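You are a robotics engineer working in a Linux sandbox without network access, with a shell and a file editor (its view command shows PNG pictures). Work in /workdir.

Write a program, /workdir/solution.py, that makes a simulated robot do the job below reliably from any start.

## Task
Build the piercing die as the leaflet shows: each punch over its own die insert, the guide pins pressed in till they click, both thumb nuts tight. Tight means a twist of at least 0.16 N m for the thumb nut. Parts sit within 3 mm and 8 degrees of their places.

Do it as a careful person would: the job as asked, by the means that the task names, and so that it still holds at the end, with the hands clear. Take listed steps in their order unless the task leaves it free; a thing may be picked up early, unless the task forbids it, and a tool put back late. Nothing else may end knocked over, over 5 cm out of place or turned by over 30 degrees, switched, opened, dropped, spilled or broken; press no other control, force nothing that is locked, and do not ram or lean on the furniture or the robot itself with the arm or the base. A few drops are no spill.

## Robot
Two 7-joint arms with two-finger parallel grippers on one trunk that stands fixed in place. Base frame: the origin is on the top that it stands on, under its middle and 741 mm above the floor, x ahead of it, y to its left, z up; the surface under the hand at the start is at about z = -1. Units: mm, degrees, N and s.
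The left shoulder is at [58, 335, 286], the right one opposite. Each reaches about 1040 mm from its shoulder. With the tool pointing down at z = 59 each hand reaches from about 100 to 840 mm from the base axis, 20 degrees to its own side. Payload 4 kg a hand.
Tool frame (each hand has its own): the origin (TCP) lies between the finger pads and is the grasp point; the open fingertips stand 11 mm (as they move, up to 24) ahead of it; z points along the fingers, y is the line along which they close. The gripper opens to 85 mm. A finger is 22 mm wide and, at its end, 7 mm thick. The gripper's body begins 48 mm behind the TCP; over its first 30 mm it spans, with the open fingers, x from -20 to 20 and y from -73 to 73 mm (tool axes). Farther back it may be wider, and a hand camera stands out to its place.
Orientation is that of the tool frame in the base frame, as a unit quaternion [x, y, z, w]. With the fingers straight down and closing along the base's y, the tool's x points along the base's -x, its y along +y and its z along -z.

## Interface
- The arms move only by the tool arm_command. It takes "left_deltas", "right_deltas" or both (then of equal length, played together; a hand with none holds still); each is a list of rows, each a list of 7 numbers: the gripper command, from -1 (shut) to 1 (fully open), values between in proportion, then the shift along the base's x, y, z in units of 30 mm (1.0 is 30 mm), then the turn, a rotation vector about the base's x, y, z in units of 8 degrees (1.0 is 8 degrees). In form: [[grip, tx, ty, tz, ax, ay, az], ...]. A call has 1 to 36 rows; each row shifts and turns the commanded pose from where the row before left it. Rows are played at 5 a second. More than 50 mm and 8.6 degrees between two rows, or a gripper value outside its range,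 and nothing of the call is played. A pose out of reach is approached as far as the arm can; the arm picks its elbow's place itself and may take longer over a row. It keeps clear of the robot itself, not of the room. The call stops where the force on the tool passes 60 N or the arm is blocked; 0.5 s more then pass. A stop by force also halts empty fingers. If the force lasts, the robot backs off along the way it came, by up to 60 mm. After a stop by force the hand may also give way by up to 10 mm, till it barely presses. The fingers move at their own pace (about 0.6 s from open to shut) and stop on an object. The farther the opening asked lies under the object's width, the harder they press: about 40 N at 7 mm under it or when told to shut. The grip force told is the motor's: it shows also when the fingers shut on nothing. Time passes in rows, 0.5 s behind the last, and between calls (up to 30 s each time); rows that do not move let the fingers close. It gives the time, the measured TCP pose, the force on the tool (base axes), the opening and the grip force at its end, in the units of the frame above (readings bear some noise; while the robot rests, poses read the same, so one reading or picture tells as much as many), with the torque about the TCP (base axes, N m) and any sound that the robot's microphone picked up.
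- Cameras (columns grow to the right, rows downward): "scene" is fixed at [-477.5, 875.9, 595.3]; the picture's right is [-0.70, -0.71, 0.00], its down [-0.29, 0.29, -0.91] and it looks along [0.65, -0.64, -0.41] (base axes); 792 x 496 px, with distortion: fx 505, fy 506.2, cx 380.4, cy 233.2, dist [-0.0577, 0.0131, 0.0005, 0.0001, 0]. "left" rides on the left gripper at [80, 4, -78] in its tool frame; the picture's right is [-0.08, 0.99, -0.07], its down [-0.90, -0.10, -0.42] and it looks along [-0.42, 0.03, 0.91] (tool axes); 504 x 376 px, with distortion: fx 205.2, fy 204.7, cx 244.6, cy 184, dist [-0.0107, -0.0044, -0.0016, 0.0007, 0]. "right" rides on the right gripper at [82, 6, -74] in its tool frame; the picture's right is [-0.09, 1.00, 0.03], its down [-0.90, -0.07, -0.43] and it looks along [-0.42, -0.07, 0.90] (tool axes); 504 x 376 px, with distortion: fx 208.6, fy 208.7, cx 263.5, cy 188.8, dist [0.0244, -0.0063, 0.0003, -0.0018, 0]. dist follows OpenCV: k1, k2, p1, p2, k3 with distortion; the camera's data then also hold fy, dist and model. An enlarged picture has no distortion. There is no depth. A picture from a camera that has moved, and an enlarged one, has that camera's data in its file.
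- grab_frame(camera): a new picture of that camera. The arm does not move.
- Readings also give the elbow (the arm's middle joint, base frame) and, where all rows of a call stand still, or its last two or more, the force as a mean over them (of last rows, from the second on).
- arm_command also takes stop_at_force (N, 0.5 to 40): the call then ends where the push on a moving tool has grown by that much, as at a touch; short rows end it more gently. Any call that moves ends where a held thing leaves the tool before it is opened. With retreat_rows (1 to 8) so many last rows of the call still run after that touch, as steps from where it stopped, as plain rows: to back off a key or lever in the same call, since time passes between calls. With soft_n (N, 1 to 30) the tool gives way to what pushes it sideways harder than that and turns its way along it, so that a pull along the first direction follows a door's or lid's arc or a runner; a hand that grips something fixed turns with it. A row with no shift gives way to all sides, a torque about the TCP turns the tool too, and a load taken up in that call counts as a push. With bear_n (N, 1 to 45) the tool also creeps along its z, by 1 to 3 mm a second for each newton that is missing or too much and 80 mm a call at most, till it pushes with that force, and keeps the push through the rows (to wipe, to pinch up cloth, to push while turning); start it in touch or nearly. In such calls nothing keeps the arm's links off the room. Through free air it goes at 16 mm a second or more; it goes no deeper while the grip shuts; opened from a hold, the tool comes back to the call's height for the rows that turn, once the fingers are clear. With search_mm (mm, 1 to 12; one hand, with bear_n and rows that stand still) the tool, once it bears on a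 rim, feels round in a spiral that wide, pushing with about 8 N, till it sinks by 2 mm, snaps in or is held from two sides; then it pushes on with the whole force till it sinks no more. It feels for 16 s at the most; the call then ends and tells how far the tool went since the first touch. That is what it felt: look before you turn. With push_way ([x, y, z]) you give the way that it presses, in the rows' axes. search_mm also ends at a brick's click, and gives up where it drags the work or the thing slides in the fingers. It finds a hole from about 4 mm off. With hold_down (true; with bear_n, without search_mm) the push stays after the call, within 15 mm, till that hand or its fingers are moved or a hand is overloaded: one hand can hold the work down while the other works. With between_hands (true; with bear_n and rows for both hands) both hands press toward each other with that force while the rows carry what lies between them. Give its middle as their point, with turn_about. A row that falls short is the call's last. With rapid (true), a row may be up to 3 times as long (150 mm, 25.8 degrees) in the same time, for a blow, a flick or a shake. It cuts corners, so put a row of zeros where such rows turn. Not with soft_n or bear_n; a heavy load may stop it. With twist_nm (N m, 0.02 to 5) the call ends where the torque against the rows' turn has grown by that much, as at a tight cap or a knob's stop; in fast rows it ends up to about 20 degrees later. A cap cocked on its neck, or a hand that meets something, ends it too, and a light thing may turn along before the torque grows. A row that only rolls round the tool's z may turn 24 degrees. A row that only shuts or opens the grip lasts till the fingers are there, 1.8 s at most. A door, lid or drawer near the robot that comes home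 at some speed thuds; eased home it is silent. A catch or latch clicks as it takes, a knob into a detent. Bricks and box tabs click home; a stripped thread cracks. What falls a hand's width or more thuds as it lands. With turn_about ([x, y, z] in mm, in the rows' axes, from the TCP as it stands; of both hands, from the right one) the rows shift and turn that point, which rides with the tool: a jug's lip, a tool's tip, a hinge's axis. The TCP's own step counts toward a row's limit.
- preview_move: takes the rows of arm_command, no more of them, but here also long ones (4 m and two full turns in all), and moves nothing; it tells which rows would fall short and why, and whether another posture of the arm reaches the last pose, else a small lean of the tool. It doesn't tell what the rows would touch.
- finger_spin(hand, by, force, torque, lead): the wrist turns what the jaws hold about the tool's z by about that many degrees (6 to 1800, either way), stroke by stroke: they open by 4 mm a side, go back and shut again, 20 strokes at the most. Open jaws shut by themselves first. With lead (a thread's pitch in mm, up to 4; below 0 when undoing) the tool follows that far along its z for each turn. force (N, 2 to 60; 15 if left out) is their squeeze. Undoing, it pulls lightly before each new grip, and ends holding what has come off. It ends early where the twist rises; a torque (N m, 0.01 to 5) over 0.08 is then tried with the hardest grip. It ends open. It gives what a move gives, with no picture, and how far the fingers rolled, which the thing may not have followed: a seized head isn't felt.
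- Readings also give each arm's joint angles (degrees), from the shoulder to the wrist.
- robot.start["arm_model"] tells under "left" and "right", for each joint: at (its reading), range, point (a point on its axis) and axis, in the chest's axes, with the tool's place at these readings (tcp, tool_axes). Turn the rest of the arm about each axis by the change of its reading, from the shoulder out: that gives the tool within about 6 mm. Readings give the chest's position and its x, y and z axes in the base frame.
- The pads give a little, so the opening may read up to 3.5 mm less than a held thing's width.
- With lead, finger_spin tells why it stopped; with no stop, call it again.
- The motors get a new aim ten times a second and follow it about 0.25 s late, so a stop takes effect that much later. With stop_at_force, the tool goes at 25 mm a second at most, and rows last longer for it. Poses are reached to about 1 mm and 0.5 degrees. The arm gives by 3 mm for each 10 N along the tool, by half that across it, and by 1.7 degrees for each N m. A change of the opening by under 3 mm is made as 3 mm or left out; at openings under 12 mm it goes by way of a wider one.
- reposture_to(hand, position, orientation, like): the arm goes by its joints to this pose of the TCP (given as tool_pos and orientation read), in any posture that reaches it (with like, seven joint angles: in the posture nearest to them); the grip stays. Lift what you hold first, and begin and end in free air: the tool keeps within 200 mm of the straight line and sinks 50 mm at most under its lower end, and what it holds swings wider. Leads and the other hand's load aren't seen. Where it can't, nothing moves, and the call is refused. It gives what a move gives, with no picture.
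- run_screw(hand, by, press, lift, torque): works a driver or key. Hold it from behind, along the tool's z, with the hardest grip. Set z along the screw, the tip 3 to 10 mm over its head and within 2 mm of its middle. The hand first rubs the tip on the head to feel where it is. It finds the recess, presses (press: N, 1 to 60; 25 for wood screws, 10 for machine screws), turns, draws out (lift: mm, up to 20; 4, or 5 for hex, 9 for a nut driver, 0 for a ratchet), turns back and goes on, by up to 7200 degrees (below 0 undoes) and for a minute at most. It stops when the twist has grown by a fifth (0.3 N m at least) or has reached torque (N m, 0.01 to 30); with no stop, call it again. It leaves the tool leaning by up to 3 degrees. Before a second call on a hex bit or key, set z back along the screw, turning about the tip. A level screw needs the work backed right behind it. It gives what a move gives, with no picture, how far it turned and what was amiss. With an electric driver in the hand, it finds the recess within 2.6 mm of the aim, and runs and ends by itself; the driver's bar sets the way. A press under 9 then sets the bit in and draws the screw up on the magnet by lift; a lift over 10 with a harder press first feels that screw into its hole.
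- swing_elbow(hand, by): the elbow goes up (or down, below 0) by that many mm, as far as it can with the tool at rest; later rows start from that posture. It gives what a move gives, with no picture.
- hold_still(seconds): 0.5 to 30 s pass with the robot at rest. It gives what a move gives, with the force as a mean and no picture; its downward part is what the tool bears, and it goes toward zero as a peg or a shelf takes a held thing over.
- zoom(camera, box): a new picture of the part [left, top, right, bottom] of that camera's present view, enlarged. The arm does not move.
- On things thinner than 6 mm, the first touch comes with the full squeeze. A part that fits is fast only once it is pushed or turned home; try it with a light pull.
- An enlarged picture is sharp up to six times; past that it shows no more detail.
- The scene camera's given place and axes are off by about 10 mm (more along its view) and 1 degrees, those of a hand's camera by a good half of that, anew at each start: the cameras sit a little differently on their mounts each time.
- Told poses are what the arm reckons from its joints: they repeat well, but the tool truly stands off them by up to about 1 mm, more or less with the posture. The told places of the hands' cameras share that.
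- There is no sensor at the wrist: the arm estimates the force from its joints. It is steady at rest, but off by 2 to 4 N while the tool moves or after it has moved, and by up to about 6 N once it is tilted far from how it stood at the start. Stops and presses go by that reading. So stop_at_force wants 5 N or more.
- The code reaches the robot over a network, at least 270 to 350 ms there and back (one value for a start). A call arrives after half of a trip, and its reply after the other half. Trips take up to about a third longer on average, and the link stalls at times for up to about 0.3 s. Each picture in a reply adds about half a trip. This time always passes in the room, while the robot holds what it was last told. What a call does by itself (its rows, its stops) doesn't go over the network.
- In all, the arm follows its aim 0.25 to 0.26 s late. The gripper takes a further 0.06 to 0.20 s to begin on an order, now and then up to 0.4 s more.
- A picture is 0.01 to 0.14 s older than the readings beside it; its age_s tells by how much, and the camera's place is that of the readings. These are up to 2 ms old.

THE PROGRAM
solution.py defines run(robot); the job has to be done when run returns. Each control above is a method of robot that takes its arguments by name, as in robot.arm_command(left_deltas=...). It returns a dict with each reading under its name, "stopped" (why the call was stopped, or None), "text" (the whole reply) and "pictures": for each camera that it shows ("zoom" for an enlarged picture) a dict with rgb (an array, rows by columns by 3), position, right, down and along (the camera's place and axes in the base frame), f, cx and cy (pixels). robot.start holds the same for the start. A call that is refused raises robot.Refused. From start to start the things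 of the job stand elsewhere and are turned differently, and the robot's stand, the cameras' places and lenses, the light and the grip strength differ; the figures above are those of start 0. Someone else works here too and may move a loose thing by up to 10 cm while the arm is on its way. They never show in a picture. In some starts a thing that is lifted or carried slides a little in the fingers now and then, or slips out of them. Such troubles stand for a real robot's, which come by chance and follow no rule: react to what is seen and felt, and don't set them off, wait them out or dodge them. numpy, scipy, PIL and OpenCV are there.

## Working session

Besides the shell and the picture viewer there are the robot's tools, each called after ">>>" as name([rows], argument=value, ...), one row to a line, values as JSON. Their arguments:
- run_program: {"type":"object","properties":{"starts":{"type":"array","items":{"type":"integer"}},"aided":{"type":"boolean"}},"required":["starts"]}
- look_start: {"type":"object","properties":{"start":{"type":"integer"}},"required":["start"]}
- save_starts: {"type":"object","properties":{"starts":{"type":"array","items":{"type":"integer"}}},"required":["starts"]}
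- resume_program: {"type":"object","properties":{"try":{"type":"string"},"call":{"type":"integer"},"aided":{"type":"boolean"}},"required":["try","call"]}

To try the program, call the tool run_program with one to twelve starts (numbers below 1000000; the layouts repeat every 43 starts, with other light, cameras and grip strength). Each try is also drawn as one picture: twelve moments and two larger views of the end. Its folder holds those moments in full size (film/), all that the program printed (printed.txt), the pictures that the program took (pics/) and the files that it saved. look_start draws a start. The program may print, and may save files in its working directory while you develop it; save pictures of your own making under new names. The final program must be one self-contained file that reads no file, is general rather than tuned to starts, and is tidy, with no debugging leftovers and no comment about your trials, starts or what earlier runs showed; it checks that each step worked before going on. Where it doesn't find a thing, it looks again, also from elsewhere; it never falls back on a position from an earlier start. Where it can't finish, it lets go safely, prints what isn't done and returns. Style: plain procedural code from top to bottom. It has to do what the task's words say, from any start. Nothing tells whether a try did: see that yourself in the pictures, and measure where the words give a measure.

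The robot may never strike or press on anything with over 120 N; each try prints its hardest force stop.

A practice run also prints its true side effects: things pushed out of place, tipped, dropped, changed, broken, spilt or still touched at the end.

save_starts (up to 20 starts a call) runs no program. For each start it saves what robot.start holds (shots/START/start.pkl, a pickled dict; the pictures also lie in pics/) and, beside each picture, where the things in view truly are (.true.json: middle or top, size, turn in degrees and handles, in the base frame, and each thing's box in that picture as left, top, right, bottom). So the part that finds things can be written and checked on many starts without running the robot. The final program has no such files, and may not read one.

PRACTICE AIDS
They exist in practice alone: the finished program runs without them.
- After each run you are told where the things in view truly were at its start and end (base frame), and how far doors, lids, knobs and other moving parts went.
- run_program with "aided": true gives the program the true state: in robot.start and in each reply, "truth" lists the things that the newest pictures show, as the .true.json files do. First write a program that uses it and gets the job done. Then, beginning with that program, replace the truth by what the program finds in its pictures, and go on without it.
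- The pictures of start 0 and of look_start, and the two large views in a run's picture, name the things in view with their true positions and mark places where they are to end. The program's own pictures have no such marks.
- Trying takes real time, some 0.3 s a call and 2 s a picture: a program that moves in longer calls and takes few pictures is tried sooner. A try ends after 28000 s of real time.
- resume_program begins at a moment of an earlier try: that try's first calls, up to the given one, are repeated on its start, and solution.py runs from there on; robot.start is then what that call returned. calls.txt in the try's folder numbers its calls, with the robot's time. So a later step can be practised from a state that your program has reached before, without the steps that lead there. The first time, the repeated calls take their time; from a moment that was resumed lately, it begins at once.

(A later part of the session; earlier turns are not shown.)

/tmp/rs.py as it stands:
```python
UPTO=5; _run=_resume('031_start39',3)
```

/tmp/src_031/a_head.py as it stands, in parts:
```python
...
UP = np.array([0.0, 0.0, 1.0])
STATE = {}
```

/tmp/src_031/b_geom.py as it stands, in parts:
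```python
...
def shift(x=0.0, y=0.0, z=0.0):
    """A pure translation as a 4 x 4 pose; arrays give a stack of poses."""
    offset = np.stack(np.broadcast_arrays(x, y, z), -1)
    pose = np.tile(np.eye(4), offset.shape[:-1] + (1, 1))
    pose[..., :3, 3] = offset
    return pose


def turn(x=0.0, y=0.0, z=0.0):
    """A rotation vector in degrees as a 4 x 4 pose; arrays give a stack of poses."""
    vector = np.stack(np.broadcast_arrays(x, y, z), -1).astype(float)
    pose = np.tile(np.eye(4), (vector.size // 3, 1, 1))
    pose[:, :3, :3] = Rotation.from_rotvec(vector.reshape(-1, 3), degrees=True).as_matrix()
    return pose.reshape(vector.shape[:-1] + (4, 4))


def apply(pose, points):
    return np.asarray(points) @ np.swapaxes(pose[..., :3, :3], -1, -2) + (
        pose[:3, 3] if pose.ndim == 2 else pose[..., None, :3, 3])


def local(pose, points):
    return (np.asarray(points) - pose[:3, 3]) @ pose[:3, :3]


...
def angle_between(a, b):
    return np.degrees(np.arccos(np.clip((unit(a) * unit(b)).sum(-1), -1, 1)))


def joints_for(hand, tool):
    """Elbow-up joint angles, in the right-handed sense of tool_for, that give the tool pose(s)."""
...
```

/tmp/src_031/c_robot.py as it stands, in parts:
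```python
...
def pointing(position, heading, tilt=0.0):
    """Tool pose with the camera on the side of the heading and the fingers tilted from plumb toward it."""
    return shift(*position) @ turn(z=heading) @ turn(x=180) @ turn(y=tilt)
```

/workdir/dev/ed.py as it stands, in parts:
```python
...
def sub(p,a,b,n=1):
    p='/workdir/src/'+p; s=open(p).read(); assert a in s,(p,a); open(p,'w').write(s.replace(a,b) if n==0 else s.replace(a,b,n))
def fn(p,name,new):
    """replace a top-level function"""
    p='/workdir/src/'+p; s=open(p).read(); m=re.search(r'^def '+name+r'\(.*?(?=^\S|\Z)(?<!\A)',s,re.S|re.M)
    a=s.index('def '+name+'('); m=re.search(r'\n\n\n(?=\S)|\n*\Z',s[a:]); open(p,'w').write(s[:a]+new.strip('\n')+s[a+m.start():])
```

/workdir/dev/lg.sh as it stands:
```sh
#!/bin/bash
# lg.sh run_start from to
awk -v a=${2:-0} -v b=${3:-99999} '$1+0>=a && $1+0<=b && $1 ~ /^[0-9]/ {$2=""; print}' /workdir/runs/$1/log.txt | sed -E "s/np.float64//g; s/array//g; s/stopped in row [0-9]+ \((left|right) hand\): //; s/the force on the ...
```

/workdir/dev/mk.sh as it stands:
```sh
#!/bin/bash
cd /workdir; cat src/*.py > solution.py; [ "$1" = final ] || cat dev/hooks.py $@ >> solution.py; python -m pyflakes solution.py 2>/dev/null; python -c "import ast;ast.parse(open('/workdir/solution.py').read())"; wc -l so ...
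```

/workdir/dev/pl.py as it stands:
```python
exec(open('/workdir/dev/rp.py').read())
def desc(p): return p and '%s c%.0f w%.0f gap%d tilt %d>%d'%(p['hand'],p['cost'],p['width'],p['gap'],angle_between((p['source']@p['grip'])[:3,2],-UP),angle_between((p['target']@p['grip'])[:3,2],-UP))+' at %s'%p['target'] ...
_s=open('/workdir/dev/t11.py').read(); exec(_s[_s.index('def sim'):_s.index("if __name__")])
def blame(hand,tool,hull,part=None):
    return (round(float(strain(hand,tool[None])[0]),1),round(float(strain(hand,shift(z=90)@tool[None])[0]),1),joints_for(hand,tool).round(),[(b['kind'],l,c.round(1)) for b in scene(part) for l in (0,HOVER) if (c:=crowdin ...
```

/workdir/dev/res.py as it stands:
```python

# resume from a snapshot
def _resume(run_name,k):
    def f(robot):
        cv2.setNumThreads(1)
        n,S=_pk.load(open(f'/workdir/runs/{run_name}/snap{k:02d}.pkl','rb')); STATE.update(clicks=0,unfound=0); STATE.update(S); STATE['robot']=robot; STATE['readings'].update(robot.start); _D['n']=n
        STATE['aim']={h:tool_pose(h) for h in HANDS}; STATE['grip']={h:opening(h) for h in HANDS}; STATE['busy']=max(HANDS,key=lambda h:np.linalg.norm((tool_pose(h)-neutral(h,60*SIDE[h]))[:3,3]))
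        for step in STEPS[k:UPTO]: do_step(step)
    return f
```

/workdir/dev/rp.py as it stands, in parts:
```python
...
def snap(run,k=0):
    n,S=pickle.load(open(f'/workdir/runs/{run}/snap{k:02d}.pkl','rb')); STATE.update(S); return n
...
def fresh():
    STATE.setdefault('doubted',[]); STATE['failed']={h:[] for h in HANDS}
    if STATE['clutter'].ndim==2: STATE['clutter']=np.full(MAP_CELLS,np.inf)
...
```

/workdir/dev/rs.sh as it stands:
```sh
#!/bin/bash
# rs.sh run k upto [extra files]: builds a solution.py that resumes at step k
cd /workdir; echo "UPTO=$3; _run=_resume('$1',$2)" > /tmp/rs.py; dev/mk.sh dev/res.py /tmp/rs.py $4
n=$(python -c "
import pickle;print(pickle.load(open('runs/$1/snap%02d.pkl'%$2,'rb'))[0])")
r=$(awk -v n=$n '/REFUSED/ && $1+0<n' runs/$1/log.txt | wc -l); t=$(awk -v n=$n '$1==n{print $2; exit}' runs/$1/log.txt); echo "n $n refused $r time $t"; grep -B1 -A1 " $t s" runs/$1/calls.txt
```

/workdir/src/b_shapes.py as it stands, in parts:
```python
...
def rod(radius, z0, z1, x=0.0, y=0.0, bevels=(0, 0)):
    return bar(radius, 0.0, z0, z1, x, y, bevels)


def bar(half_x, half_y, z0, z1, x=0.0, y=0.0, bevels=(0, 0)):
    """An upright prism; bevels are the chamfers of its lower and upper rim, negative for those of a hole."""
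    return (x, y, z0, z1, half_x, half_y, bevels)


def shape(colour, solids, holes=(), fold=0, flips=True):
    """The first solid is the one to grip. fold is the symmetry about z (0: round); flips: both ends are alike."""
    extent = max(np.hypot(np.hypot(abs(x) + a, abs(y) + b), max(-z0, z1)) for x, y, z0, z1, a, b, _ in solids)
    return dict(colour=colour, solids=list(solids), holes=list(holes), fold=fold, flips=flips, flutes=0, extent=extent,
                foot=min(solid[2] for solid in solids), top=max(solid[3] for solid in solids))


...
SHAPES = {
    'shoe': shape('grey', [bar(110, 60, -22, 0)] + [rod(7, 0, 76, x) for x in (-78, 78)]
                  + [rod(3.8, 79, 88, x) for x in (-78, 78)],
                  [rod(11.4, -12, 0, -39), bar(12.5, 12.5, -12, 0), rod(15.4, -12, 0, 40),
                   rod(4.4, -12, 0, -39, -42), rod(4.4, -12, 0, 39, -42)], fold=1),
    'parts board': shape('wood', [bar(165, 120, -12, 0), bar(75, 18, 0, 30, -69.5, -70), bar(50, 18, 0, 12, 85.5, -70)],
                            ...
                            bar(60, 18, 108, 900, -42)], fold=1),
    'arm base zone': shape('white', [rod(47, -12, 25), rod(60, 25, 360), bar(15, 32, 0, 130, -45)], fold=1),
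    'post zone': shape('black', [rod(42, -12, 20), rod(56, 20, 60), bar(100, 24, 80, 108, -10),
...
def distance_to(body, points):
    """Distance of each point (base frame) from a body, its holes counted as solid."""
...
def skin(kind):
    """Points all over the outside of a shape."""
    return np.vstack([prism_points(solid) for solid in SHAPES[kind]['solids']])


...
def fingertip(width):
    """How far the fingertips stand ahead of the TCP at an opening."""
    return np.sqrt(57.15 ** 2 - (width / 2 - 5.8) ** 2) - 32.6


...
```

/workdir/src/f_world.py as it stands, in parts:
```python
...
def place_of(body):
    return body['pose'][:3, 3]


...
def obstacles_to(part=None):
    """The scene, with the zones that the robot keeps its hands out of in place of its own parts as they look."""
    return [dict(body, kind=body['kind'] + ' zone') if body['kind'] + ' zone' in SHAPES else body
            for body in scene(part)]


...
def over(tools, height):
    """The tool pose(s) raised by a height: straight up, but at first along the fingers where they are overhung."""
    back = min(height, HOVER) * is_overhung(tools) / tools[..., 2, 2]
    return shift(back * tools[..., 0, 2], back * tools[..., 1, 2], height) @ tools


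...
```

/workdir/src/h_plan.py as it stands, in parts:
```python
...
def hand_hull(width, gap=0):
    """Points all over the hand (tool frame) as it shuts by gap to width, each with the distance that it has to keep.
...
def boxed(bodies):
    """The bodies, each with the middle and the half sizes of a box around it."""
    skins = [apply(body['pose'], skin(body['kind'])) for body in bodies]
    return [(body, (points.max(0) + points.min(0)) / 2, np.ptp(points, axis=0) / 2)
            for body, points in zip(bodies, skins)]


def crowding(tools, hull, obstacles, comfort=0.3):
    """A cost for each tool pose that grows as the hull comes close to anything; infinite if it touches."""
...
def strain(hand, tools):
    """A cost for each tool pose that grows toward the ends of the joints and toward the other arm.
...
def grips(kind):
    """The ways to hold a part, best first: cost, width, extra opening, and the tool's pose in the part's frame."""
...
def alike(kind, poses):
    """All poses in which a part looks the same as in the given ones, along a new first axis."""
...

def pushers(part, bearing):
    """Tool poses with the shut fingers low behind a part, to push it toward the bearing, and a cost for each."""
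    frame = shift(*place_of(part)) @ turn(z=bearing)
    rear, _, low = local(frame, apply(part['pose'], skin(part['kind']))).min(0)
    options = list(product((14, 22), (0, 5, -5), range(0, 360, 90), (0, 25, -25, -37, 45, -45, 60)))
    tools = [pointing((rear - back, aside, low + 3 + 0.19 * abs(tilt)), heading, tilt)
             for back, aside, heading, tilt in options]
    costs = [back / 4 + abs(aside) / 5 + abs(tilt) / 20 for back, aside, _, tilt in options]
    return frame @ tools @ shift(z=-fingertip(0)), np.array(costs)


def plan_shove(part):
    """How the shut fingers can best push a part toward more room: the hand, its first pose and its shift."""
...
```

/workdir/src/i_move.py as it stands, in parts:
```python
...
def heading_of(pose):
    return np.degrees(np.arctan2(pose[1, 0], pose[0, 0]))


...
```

```bash
cd /workdir; cat > /tmp/t4.py <<'EOF'
exec(open('/workdir/dev/pl.py').read())
snap('031_start39',3); fresh(); STATE['robot']=None
SHAPES['arm base zone']=shape('white', [rod(44, -12, 25), rod(60, 25, 360), bar(15, 32, 0, 130, -45)], fold=1)
b=dict(kind='guide pin',pose=shift(114.8,-318.6,4.3)@turn(z=31.6)@turn(y=90))
poses=alike('guide pin',b['pose'][None]).reshape(-1,4,4)
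for cost,w,gap,g in grips('guide pin'):
    if gap!=5 or w!=14: continue
    tools=poses@g; t=tools[tools[:,2,2].argmin()]; tilt=angle_between(t[:3,2],-UP)
    if not 35<tilt<62 or t[0,2]>0: continue
    hull=hand_hull(w,gap)
    if np.isinf(crowding(t[None],hull,[])[0]): continue
    bad=[(o['kind'],l,round(float(c),1)) for o in obstacles_to() for l in (0,42,84) if (c:=crowding(over(t[None],l),hull,boxed([o]))[0]-crowding(over(t[None],l),hull,[])[0])>0.3]
    print(round(cost,1),round(tilt),t[:3,3].round(),round(t[2,0],1),strain('right',t[None]).round(),strain('right',shift(z=90)@t[None]).round(),joints_for('right',t).round(),bad)
EOF
python /tmp/t4.py
```

```text
8.1 38 [ 127. -311.   24.] -0.6 [inf] [2.] [ 27.  46.   0. 142.  -5.  30.   1.] [('arm base zone', 0, inf), ('shoe', 0, inf), ('shoe', 42, 1.9)]
8.1 52 [ 131. -309.   22.] 0.8 [inf] [inf] [  28.   55.    0.  130.   -4.   47. -180.] [('arm base zone', 0, inf), ('shoe', 0, 8.8), ('shoe', 42, 7.6)]
8.1 38 [ 127. -311.   24.] 0.6 [inf] [inf] [  27.   46.    0.  142.   -5.   30. -179.] [('arm base zone', 0, inf), ('arm base zone', 42, 5.0), ('arm base zone', 84, 5.0)]
8.7 38 [ 128. -310.   26.] -0.6 [2.] [2.] [ 27.  45.   0. 142.  -5.  31.   1.] [('arm base zone', 0, inf), ('shoe', 0, inf), ('shoe', 42, 1.2)]
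8.7 52 [ 132. -308.   23.] 0.8 [inf] [inf] [  28.   55.    0.  130.   -4.   47. -180.] [('arm base zone', 0, inf), ('shoe', 0, 10.7), ('shoe', 42, 7.2)]
8.7 38 [ 128. -310.   26.] 0.6 [inf] [inf] [  27.   45.    0.  142.   -5.   31. -179.] [('arm base zone', 0, inf), ('arm base zone', 42, 3.0), ('arm base zone', 84, 3.0)]
```

```bash
cd /workdir; cat >> /tmp/t4.py <<'EOF'
    P=apply(t,hull[:,:3]); o=obstacles_to()[2]; d=distance_to(o,P)-hull[:,3]/3; k=np.nonzero(d<=0)[0]
    print('    ',[(hull[i,:3].round().tolist(),round(np.linalg.norm(P[i,:2]-(60,-330))),round(P[i,2])) for i in k[:4]])
EOF
python /tmp/t4.py; ls /tmp/probe* /tmp/pr*.py dev/*probe* 2>/dev/null
```

```text
8.1 38 [ 127. -311.   24.] -0.6 [inf] [2.] [ 27.  46.   0. 142.  -5.  30.   1.] [('arm base zone', 0, inf), ('shoe', 0, inf), ('shoe', 42, 1.9)]
     [([-11.0, -14.0, 25.0], 44, 12), ([-11.0, -10.0, 2.0], 58, 29), ([-11.0, -10.0, 7.0], 55, 26), ([-11.0, -13.0, -2.0], 60, 33)]
8.1 52 [ 131. -309.   22.] 0.8 [inf] [inf] [  28.   55.    0.  130.   -4.   47. -180.] [('arm base zone', 0, inf), ('shoe', 0, 8.8), ('shoe', 42, 7.6)]
     [([11.0, 13.0, 7.0], 60, 26), ([11.0, 16.0, 7.0], 60, 26)]
8.1 38 [ 127. -311.   24.] 0.6 [inf] [inf] [  27.   46.    0.  142.   -5.   30. -179.] [('arm base zone', 0, inf), ('arm base zone', 42, 5.0), ('arm base zone', 84, 5.0)]
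     [([11.0, 14.0, 25.0], 44, 12), ([11.0, 10.0, 2.0], 58, 29), ([11.0, 10.0, 7.0], 55, 26), ([11.0, 13.0, -2.0], 60, 33)]
8.7 38 [ 128. -310.   26.] -0.6 [2.] [2.] [ 27.  45.   0. 142.  -5.  31.   1.] [('arm base zone', 0, inf), ('shoe', 0, inf), ('shoe', 42, 1.2)]
     [([-11.0, -10.0, 2.0], 59, 31), ([-11.0, -10.0, 7.0], 56, 27), ([-11.0, -13.0, 2.0], 59, 31), ([-11.0, -13.0, 7.0], 56, 27)]
8.7 52 [ 132. -308.   23.] 0.8 [inf] [inf] [  28.   55.    0.  130.   -4.   47. -180.] [('arm base zone', 0, inf), ('shoe', 0, 10.7), ('shoe', 42, 7.2)]
     [([11.0, 10.0, 11.0], 58, 25), ([11.0, 13.0, 11.0], 58, 25), ([11.0, 16.0, 11.0], 58, 25)]
8.7 38 [ 128. -310.   26.] 0.6 [inf] [inf] [  27.   45.    0.  142.   -5.   31. -179.] [('arm base zone', 0, inf), ('arm base zone', 42, 3.0), ('arm base zone', 84, 3.0)]
     [([11.0, 10.0, 2.0], 59, 31), ([11.0, 10.0, 7.0], 56, 27), ([11.0, 13.0, 2.0], 59, 31), ([11.0, 13.0, 7.0], 56, 27)]
```

```bash
cd /workdir; cat > /tmp/e3.py <<'EOF'
exec(open('/workdir/dev/ed.py').read())
fn('h_plan.py','pushers','''def pushers(part, bearing):
    """Tool poses with the shut fingers' low corner behind a part, to push it toward the bearing, and their costs."""
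    frame = shift(*place_of(part)) @ turn(z=bearing)
    rear, _, low = local(frame, apply(part['pose'], skin(part['kind']))).min(0)
    back, aside, heading, tilt = np.array(list(product((14, 22), (0, 5, -5, 9, -9), range(0, 360, 30),
                                                       (0, 25, -25, -38, 45, 55)))).T
    tools = shift(rear - back, aside, low + 2 + 3 * (tilt != 0)) @ pointing((0, 0, 0), heading, tilt)
    costs = back / 4 + aside ** 2 / 10 + np.abs(tilt) / 20 + 3 * (heading % 90 > 0)
    return frame @ tools @ shift(0.17 * tilt, 0, -fingertip(0)), costs
''')
sub('b_shapes.py',"[rod(47, -12, 25)","[rod(44, -12, 25)")
EOF
python /tmp/e3.py; dev/mk.sh; cat > /tmp/t3.py <<'EOF'
exec(open('/workdir/dev/pl.py').read())
import sys
snap('031_start39',3); fresh(); STATE['robot']=None
for x,y,h in ((118.9,-331.3,38.7),(118.2,-314,75.5),(119.7,-336.9,57.5),(115.5,-347.7,20),(116.9,-332.6,27.4),(114.8,-318.6,31.6))[int(sys.argv[1])::2]:
    b=dict(kind='guide pin',pose=shift(x,y,4.3)@turn(z=h)@turn(y=90)); t=time.time()
    hand,tool,way=plan_shove(b)
    print(x,y,h,hand,hand and (tool[:3,3].round(),angle_between(tool[:3,2],-UP).round(),heading_of(tool).round(),way.round()),round(time.time()-t),flush=True)
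EOF
python /tmp/t3.py 0 > /tmp/o1 & python /tmp/t3.py 1 > /tmp/o2; wait; cat /tmp/o1 /tmp/o2
```

```text
2035 solution.py
118.9 -331.3 38.7 right (array([ 130., -362.,   25.]), np.float64(38.0), np.float64(-15.0), array([ 9., 34.,  0.])) 8
119.7 -336.9 57.5 right (array([ 122., -370.,   25.]), np.float64(38.0), np.float64(-30.0), array([28., 48.,  0.])) 5
116.9 -332.6 27.4 right (array([ 128., -362.,   25.]), np.float64(38.0), np.float64(-15.0), array([ 9., 34.,  0.])) 8
118.2 -314 75.5 left (array([ 140., -342.,   24.]), np.float64(55.0), np.float64(-150.0), array([ 0., 35.,  0.])) 4
115.5 -347.7 20 right (array([ 141., -326.,   25.]), np.float64(38.0), np.float64(-15.0), array([ -9., -34.,   0.])) 11
114.8 -318.6 31.6 left (array([ 131., -289.,   24.]), np.float64(55.0), np.float64(-165.0), array([ 14., -53.,   0.])) 4
```

```bash
cd /workdir; dev/rs.sh 031_start39 3 4 | head -1
```

```text
2045 solution.py
```

>>> resume_program(try="031_start39", call=521)

```text
start 39: the program ran to its end; ended at 1961 s after 438 calls; force stops 0; side effects: none; picture: runs/035_start39/film.png
truly, at the start (base frame, mm): die shoe middle [295.0, -243.0, 53.0], turned -58.0 degrees; small round die insert middle [172.0, 184.0, 9.0], turned 108.0 degrees; square die insert middle [296.0, 0.0, 9.0], turned -140.0 degrees; square piercing punch middle [255.0, 157.0, 36.0], turned 119.0 degrees; large round die insert middle [183.0, -559.0, 21.0], turned 129.0 degrees; large round piercing punch middle [350.0, -3.0, 24.0], turned -91.0 degrees; pillar spacer middle [514.0, 248.0, 18.0], turned 41.0 degrees; urethane spring middle [433.0, 248.0, 22.0], turned 63.0 degrees; stripper plate middle [455.0, -543.0, 22.0], turned 65.0 degrees; punch holder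 plate middle [347.0, -546.0, 23.0], turned 83.0 degrees; backing plate middle [267.0, -547.0, 22.0], turned 83.0 degrees; guide pin middle [485.0, 121.0, 17.0], turned 129.0 degrees; thumb nut middle [330.0, 134.0, 17.0], turned -148.0 degrees; guide pin middle [415.0, 34.0, 17.0], turned 125.0 degrees; piercing die leaflet middle [585.0, -217.0, 130.0], turned -93.0 degrees; shop rag middle [590.0, 547.0, 168.0], its own corners [[544.0, 615.0, 160.0], [614.0, 623.0, 161.0], [711.0, 527.0, 186.0], [544.0, 428.0, 162.0]], 53% lying open
truly, at the end (base frame, mm): die shoe middle [295.0, -243.0, 53.0], turned -58.0 degrees; small round die insert middle [274.0, -210.0, 19.0], turned 154.0 degrees; square die insert middle [295.0, -243.0, 19.0], turned 122.0 degrees; large round die insert middle [316.0, -277.0, 19.0], turned -76.0 degrees; large round piercing punch middle [350.0, -3.0, 24.0], turned -91.0 degrees; pillar spacer middle [514.0, 248.0, 18.0], turned 41.0 degrees; urethane spring middle [433.0, 248.0, 22.0], turned 63.0 degrees; urethane spring middle [222.0, -519.0, 22.0], turned -59.0 degrees; pillar collar middle [252.0, 259.0, 16.0], turned -64.0 degrees; stripper plate middle [455.0, -543.0, 22.0], turned 65.0 degrees; punch holder plate middle [347.0, -546.0, 23.0], turned 83.0 degrees; backing plate middle [267.0, -547.0, 22.0], turned 83.0 degrees; guide pin middle [486.0, 123.0, 17.0], turned 61.0 degrees; thumb nut middle [330.0, 134.0, 17.0], turned -148.0 degrees; guide pin middle [238.0, -231.0, 23.0], turned -121.0 degrees; thumb nut middle [157.0, -424.0, 5.0], turned -121.0 degrees
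```

```bash
cd /workdir; W=190 dev/lg.sh 035_start39 400 99999 | grep -v "locate_shoe\|find_parts\|shoe v\|< set_aside\|access_to_spot\|seek\|> shove\|< shove\|check_grip\|bear_n" | head -52
```

```text
409 > set_aside <guide pin [118.8 -331.5 4.3 t90.0 h38.8] m0.91/151> fn
409 plan_shove <guide pin [118.8 -331.5 4.3 t90.0 h38.8] m0.91/151> -> (right [130.6 -360.4 25.4 t142.0 h-15.0] [ 9.1 33.8 0. ]) cpu5
411 . arm {saf12} [161.5 -369.3 66.9] F [-2.7 2.3 1.6] w 8.0
413 . arm {saf8} [130.2 -359.7 25.5] F [0.0 2.9 0.9] w 0.0
414 . arm {saf8} [139.2 -326.1 26.0] F [-2.2 1.6 0.3] w 0.0
441 > set_aside <guide pin [123.2 -311.4 4.4 t90.0 h73.3] m0.76/483> fn
441 plan_shove <guide pin [123.2 -311.4 4.4 t90.0 h73.3] m0.76/483> -> (right [133.9 -344.4 25.4 t142.0 h-15.0] [ 9.1 33.8 0. ]) cpu3
443 . arm {saf12} [165.1 -353.1 67.2] F [-2.6 1.6 0.0] w 60.4
445 . arm {saf8} [133.2 -344.0 26.2] F [-3.7 0.7 0.6] w 0.0
446 . arm {saf8} [142.4 -309.9 26.3] F [-0.7 2.2 -0.6] w 0.0
473 > set_aside <guide pin [124.6 -296.9 4.3 t90.0 h80.1] m0.77/483> fn
473 plan_shove <guide pin [124.6 -296.9 4.3 t90.0 h80.1] m0.77/483> -> (left [150.6 -313.9 24.9 t135.0 h-165.0] [-9.1 33.8 0. ]) cpu4
476 . arm {saf12} [191.6 -302.8 66.7] F [-0.2 1.4 -2.1] w 44.4
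478 . arm {saf8} [150.6 -313.3 24.3] F [1.3 1.5 -3.3] w 0.0
479 . arm {saf8} [142.0 -279.4 25.0] F [2.4 0.7 -2.5] w 0.0
507 > set_aside <guide pin [113.7 -289.6 4.3 t90.0 h-49.7] m0.78/487> fn
507 plan_shove <guide pin [113.7 -289.6 4.3 t90.0 h-49.7] m0.78/487> -> (right [98.5 -255.3 25.4 t142.0 h75.0] [ 24.7 -24.7 0. ]) cpu11
509 . arm {saf12} [106.9 -223.9 67.5] F [-2.5 0.3 0.1] w 60.4
511 . arm {saf8} [97.9 -256.1 25.9] F [-1.7 3.4 -1.0] w 0.0
512 . arm {saf8} [122.9 -281.1 26.0] F [-1.3 1.1 1.9] w 0.0
539 > set_aside <guide pin [126.6 -302.1 4.4 t90.0 h-52.9] m0.75/462> fn
539 plan_shove <guide pin [126.6 -302.1 4.4 t90.0 h-52.9] m0.75/462> -> (right [144.1 -342.5 25.4 t142.0 h-30.0] [ 0. 35. 0.]) cpu15
541 . arm {saf12} [172.6 -358.8 67.5] F [-3.0 1.7 0.3] w 60.0
543 . arm {saf8} [143.4 -342.3 25.8] F [-0.3 2.9 2.5] w 0.0
544 . arm {saf8} [143.9 -308.6 26.1] F [-2.9 1.2 2.8] w 0.0
571 > set_aside <guide pin [124.7 -295.7 4.3 t90.0 h133.8] m0.78/484> fn
571 plan_shove <guide pin [124.7 -295.7 4.3 t90.0 h133.8] m0.78/484> -> (right [110.0 -261.9 25.4 t142.0 h75.0] [ 24.7 -24.7 0. ]) cpu12
573 . arm {saf12} [118.3 -230.3 68.0] F [-3.3 1.5 -0.4] w 60.0
575 . arm {saf8} [109.1 -262.4 25.9] F [-1.8 3.5 -1.2] w 0.0
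576 . arm {saf8} [134.6 -287.4 25.6] F [-1.9 1.0 2.7] w 0.0
603 > set_aside <guide pin [137.1 -309.4 4.3 t90.0 h127.6] m0.73/462> fn
606 . arm {saf12} [158.3 -292.8 68.4] F [-0.9 0.0 -0.9] w 60.8
608 recheck (v608) -> True <guide pin [135.9 -311.5 4.3 t90.0 h127.5] m0.95/159>
608 < pick_up -> None
608 > set_aside <guide pin [135.9 -311.5 4.3 t90.0 h127.5] m0.95/159> fn
608 plan_shove <guide pin [135.9 -311.5 4.3 t90.0 h127.5] m0.95/159> -> (right [133.9 -352.7 25.4 t142.0 h-30.0] [27.5 47.6 0. ]) cpu7
612 . arm {saf12} [161.8 -369.0 67.4] F [-0.8 1.2 1.1] w 59.6
614 . arm {saf8} [133.5 -352.7 25.9] F [-3.1 3.4 0.7] w 0.0
615 . arm {saf8} [160.4 -306.0 26.2] F [-2.5 1.6 -0.6] w 0.0
642 > set_aside <guide pin [140.1 -294.6 4.3 t90.0 h131.9] m0.79/484> fn
642 plan_shove <guide pin [140.1 -294.6 4.3 t90.0 h131.9] m0.79/484> -> (right [110.2 -271.2 25.4 t142.0 h75.0] [33.8 -9.1 0. ]) cpu5
644 . arm {saf12} [118.8 -239.2 67.4] F [-1.8 1.2 0.9] w 59.6
646 . arm {saf8} [110.0 -272.1 26.4] F [-1.3 2.1 -0.6] w 0.0
647 . arm {saf8} [143.4 -281.6 25.9] F [-1.1 2.3 0.8] w 0.0
674 > set_aside <guide pin [149.4 -300.9 4.3 t90.0 h131.7] m0.76/462> fn
674 plan_shove <guide pin [149.4 -300.9 4.3 t90.0 h131.7] m0.76/462> -> (right [153.8 -336.9 25.4 t142.0 h-45.0] [ 9.1 33.8 0. ]) cpu5
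676 . arm {saf12} [176.4 -360.1 67.3] F [0.7 2.2 1.1] w 60.0
678 . arm {saf8} [153.4 -336.4 26.2] F [-0.9 3.4 2.1] w 0.0
679 . arm {saf8} [163.6 -303.2 25.9] F [-1.7 2.2 -0.9] w 0.0
706 > set_aside <guide pin [151.1 -283.0 4.3 t90.0 h132.3] m0.79/484> fn
711 recheck (v711) -> True <guide pin [151.2 -283.0 4.4 t90.0 h132.9] m0.91/109>
713 . arm {saf8} [157.1 -289.7 24.9] F [0.1 1.1 1.5] w 38.0
```

```bash
cd /workdir; dev/rs.sh 031_start42 6 19 | head -1; sed -n '730,733p' runs/031_start42/calls.txt
```

```text
2045 solution.py
730 1252.8 s zoom
731 1253.2 s zoom
732 1253.8 s zoom
733 1269.8 s arm_command
```

>>> resume_program(try="031_start42", call=732)

```text
start 42: the program ran to its end; ended at 2479 s after 421 calls; force stops 0; side effects: none; picture: runs/036_start42/film.png
truly, at the start (base frame, mm): die shoe middle [263.0, -7.0, 53.0], turned -173.0 degrees; small round die insert middle [183.0, 333.0, 21.0], turned -102.0 degrees; square die insert middle [247.0, 344.0, 21.0], turned -178.0 degrees; square piercing punch middle [280.0, 201.0, 25.0], turned -108.0 degrees; large round die insert middle [258.0, -372.0, 21.0], turned 62.0 degrees; large round piercing punch middle [343.0, 216.0, 25.0], turned 125.0 degrees; pillar spacer middle [225.0, 456.0, 18.0], turned 88.0 degrees; urethane spring middle [417.0, 454.0, 23.0], turned 14.0 degrees; pillar spacer middle [109.0, 445.0, 6.0], turned -179.0 degrees; urethane spring middle [462.0, 364.0, 23.0], turned 114.0 degrees; pillar collar middle [294.0, -416.0, 16.0], turned 157.0 degrees; stripper plate middle [419.0, -303.0, 22.0], turned -88.0 degrees; punch holder plate middle [348.0, -305.0, 23.0], turned -90.0 degrees; backing plate middle [513.0, -301.0, 22.0], turned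 81.0 degrees; guide pin middle [429.0, 271.0, 17.0], turned -137.0 degrees; thumb nut middle [195.0, -405.0, 5.0], turned -142.0 degrees
truly, at the end (base frame, mm): die shoe middle [263.0, -7.0, 53.0], turned -173.0 degrees; small round die insert middle [302.0, -2.0, 19.0], turned -154.0 degrees; small round piercing punch middle [301.0, -2.0, 65.0], turned -147.0 degrees; square die insert middle [263.0, -7.0, 19.0], turned 97.0 degrees; square piercing punch middle [262.0, -7.0, 65.0], turned -173.0 degrees; large round die insert middle [223.0, -11.0, 19.0], turned 118.0 degrees; large round piercing punch middle [223.0, -12.0, 65.0], turned -155.0 degrees; pillar spacer middle [341.0, 3.0, 28.0], turned 54.0 degrees; urethane spring middle [186.0, -16.0, 57.0], turned 14.0 degrees; pillar spacer middle [185.0, -16.0, 28.0], turned 46.0 degrees; urethane spring middle [340.0, 3.0, 57.0], turned -2.0 degrees; pillar collar middle [185.0, -16.0, 85.0], turned -150.0 degrees; stripper plate middle [263.0, -6.0, 40.0], turned -173.0 degrees; punch holder plate middle [263.0, -7.0, 74.0], turned -173.0 degrees; backing plate middle [262.0, -6.0, 95.0], turned 7.0 degrees; guide pin middle [296.0, 40.0, 23.0], turned -89.0 degrees
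```

```bash
cd /workdir; python dev/an.py '036*'; W=190 dev/lg.sh 036_start42 0 99999 | grep "do_step\|plan_shove\|set_aside <\|REFUSED\|fit_part ->\|held thing" | head -52; cat dev/an.py | head -30
```

```text
036_start42 | spacer: no_recheck@693 retry@693 seek@693 | thumb nut: set_aside@1011 set_aside@1060 | END cpu 94 MB 201 built 19
689 > do_step (spacer (78 0 8) 89)
693 < fit_part -> False
746 < fit_part -> True cpu1
746 > do_step (stripper plate (0 0 20) 89)
773 < fit_part -> True cpu1
773 > do_step (spring (-78 0 36.5) 89)
799 < fit_part -> True cpu1
799 > do_step (spring (78 0 36.5) 89)
824 < fit_part -> True
824 > do_step (holder plate (0 0 54) 89)
852 < fit_part -> True cpu1
852 > do_step (small punch (-39 0 44.5) 59)
876 < fit_part -> True cpu2
876 > do_step (square punch (0 0 44.5) 59)
911 < fit_part -> True cpu2
911 > do_step (large punch (40 0 44.5) 59)
936 < fit_part -> True cpu1
936 > do_step (collar (-78 0 65.2) 89)
961 < fit_part -> True cpu2
961 > do_step (collar (78 0 65.2) 89)
986 < fit_part -> True cpu1
986 > do_step (backing plate (0 0 75.3) 89)
1011 < fit_part -> True cpu1
1011 > do_step (thumb nut (-78 0 87) 89)
1011 > set_aside <thumb nut [308.5 366.3 17.3 t1.2 h0.6] m0.69/753> fn
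1060 < fit_part -> True cpu3
1060 > do_step (thumb nut (78 0 87) 89)
1060 > set_aside <thumb nut [193.7 -404.9 4.8 h-0.6] m0.68/739> fn
1110 < fit_part -> True cpu3
"""one line per run: what went amiss"""
import sys,re,glob
for d in sorted(sum((glob.glob(f'/workdir/runs/{a}') for a in sys.argv[1:]),[])):
    out=[]; step=''; last=''
    for l in open(d+'/log.txt'):
        if not l[:4].strip().isdigit():
            if 'Error' in l: out.append(l.strip())
            continue
        n=l.split()[0]; e=None
        if '> do_step' in l: step=re.search(r'\(([a-z ]+) \(',l)[1]; continue
        if 'left the tool' in l: e='SLIP'
        elif 'thud' in l: e='thud'
        elif re.search(r'stopped in row|stopped:|blocked|exceed',l) and 'changed by as much' not in l and 'torque asked' not in l and 'sank' not in l: e='STOP('+l.split(' w ')[1][5:75].strip()+')'
        elif 'REFUSED' in l: e='refused'
        elif m:=re.search(r'> (seek|shove|set_aside)',l): e=m[1]
        elif m:=re.search(r' (travel|recheck|check_grip|line_up|screw_on|calibrate) .*-> False',l): e='no_'+m[1]
        elif re.search(r'seen_in_place .*-> None',l): e='unseen'
        elif 'locate_shoe' in l and '-> False' in l and l.count(' v')==0: e='no_shoe'
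        elif '< fit_part -> False' in l: e='retry'
        elif 'END' in l: out.append('| '+' '.join(l.split()[2:]))
        if e: out.append(('| '+step+': ' if step!=last else '')+e+'@'+n); last=step
    print(d.split('/')[-1],*out)
```

```bash
cd /workdir; dev/mk.sh; cd dev; python fake.py | tail -1; cd ..; dev/mk.sh; awk 'length>120' src/*.py
```

```text
2035 solution.py
The die is built.
2035 solution.py
```

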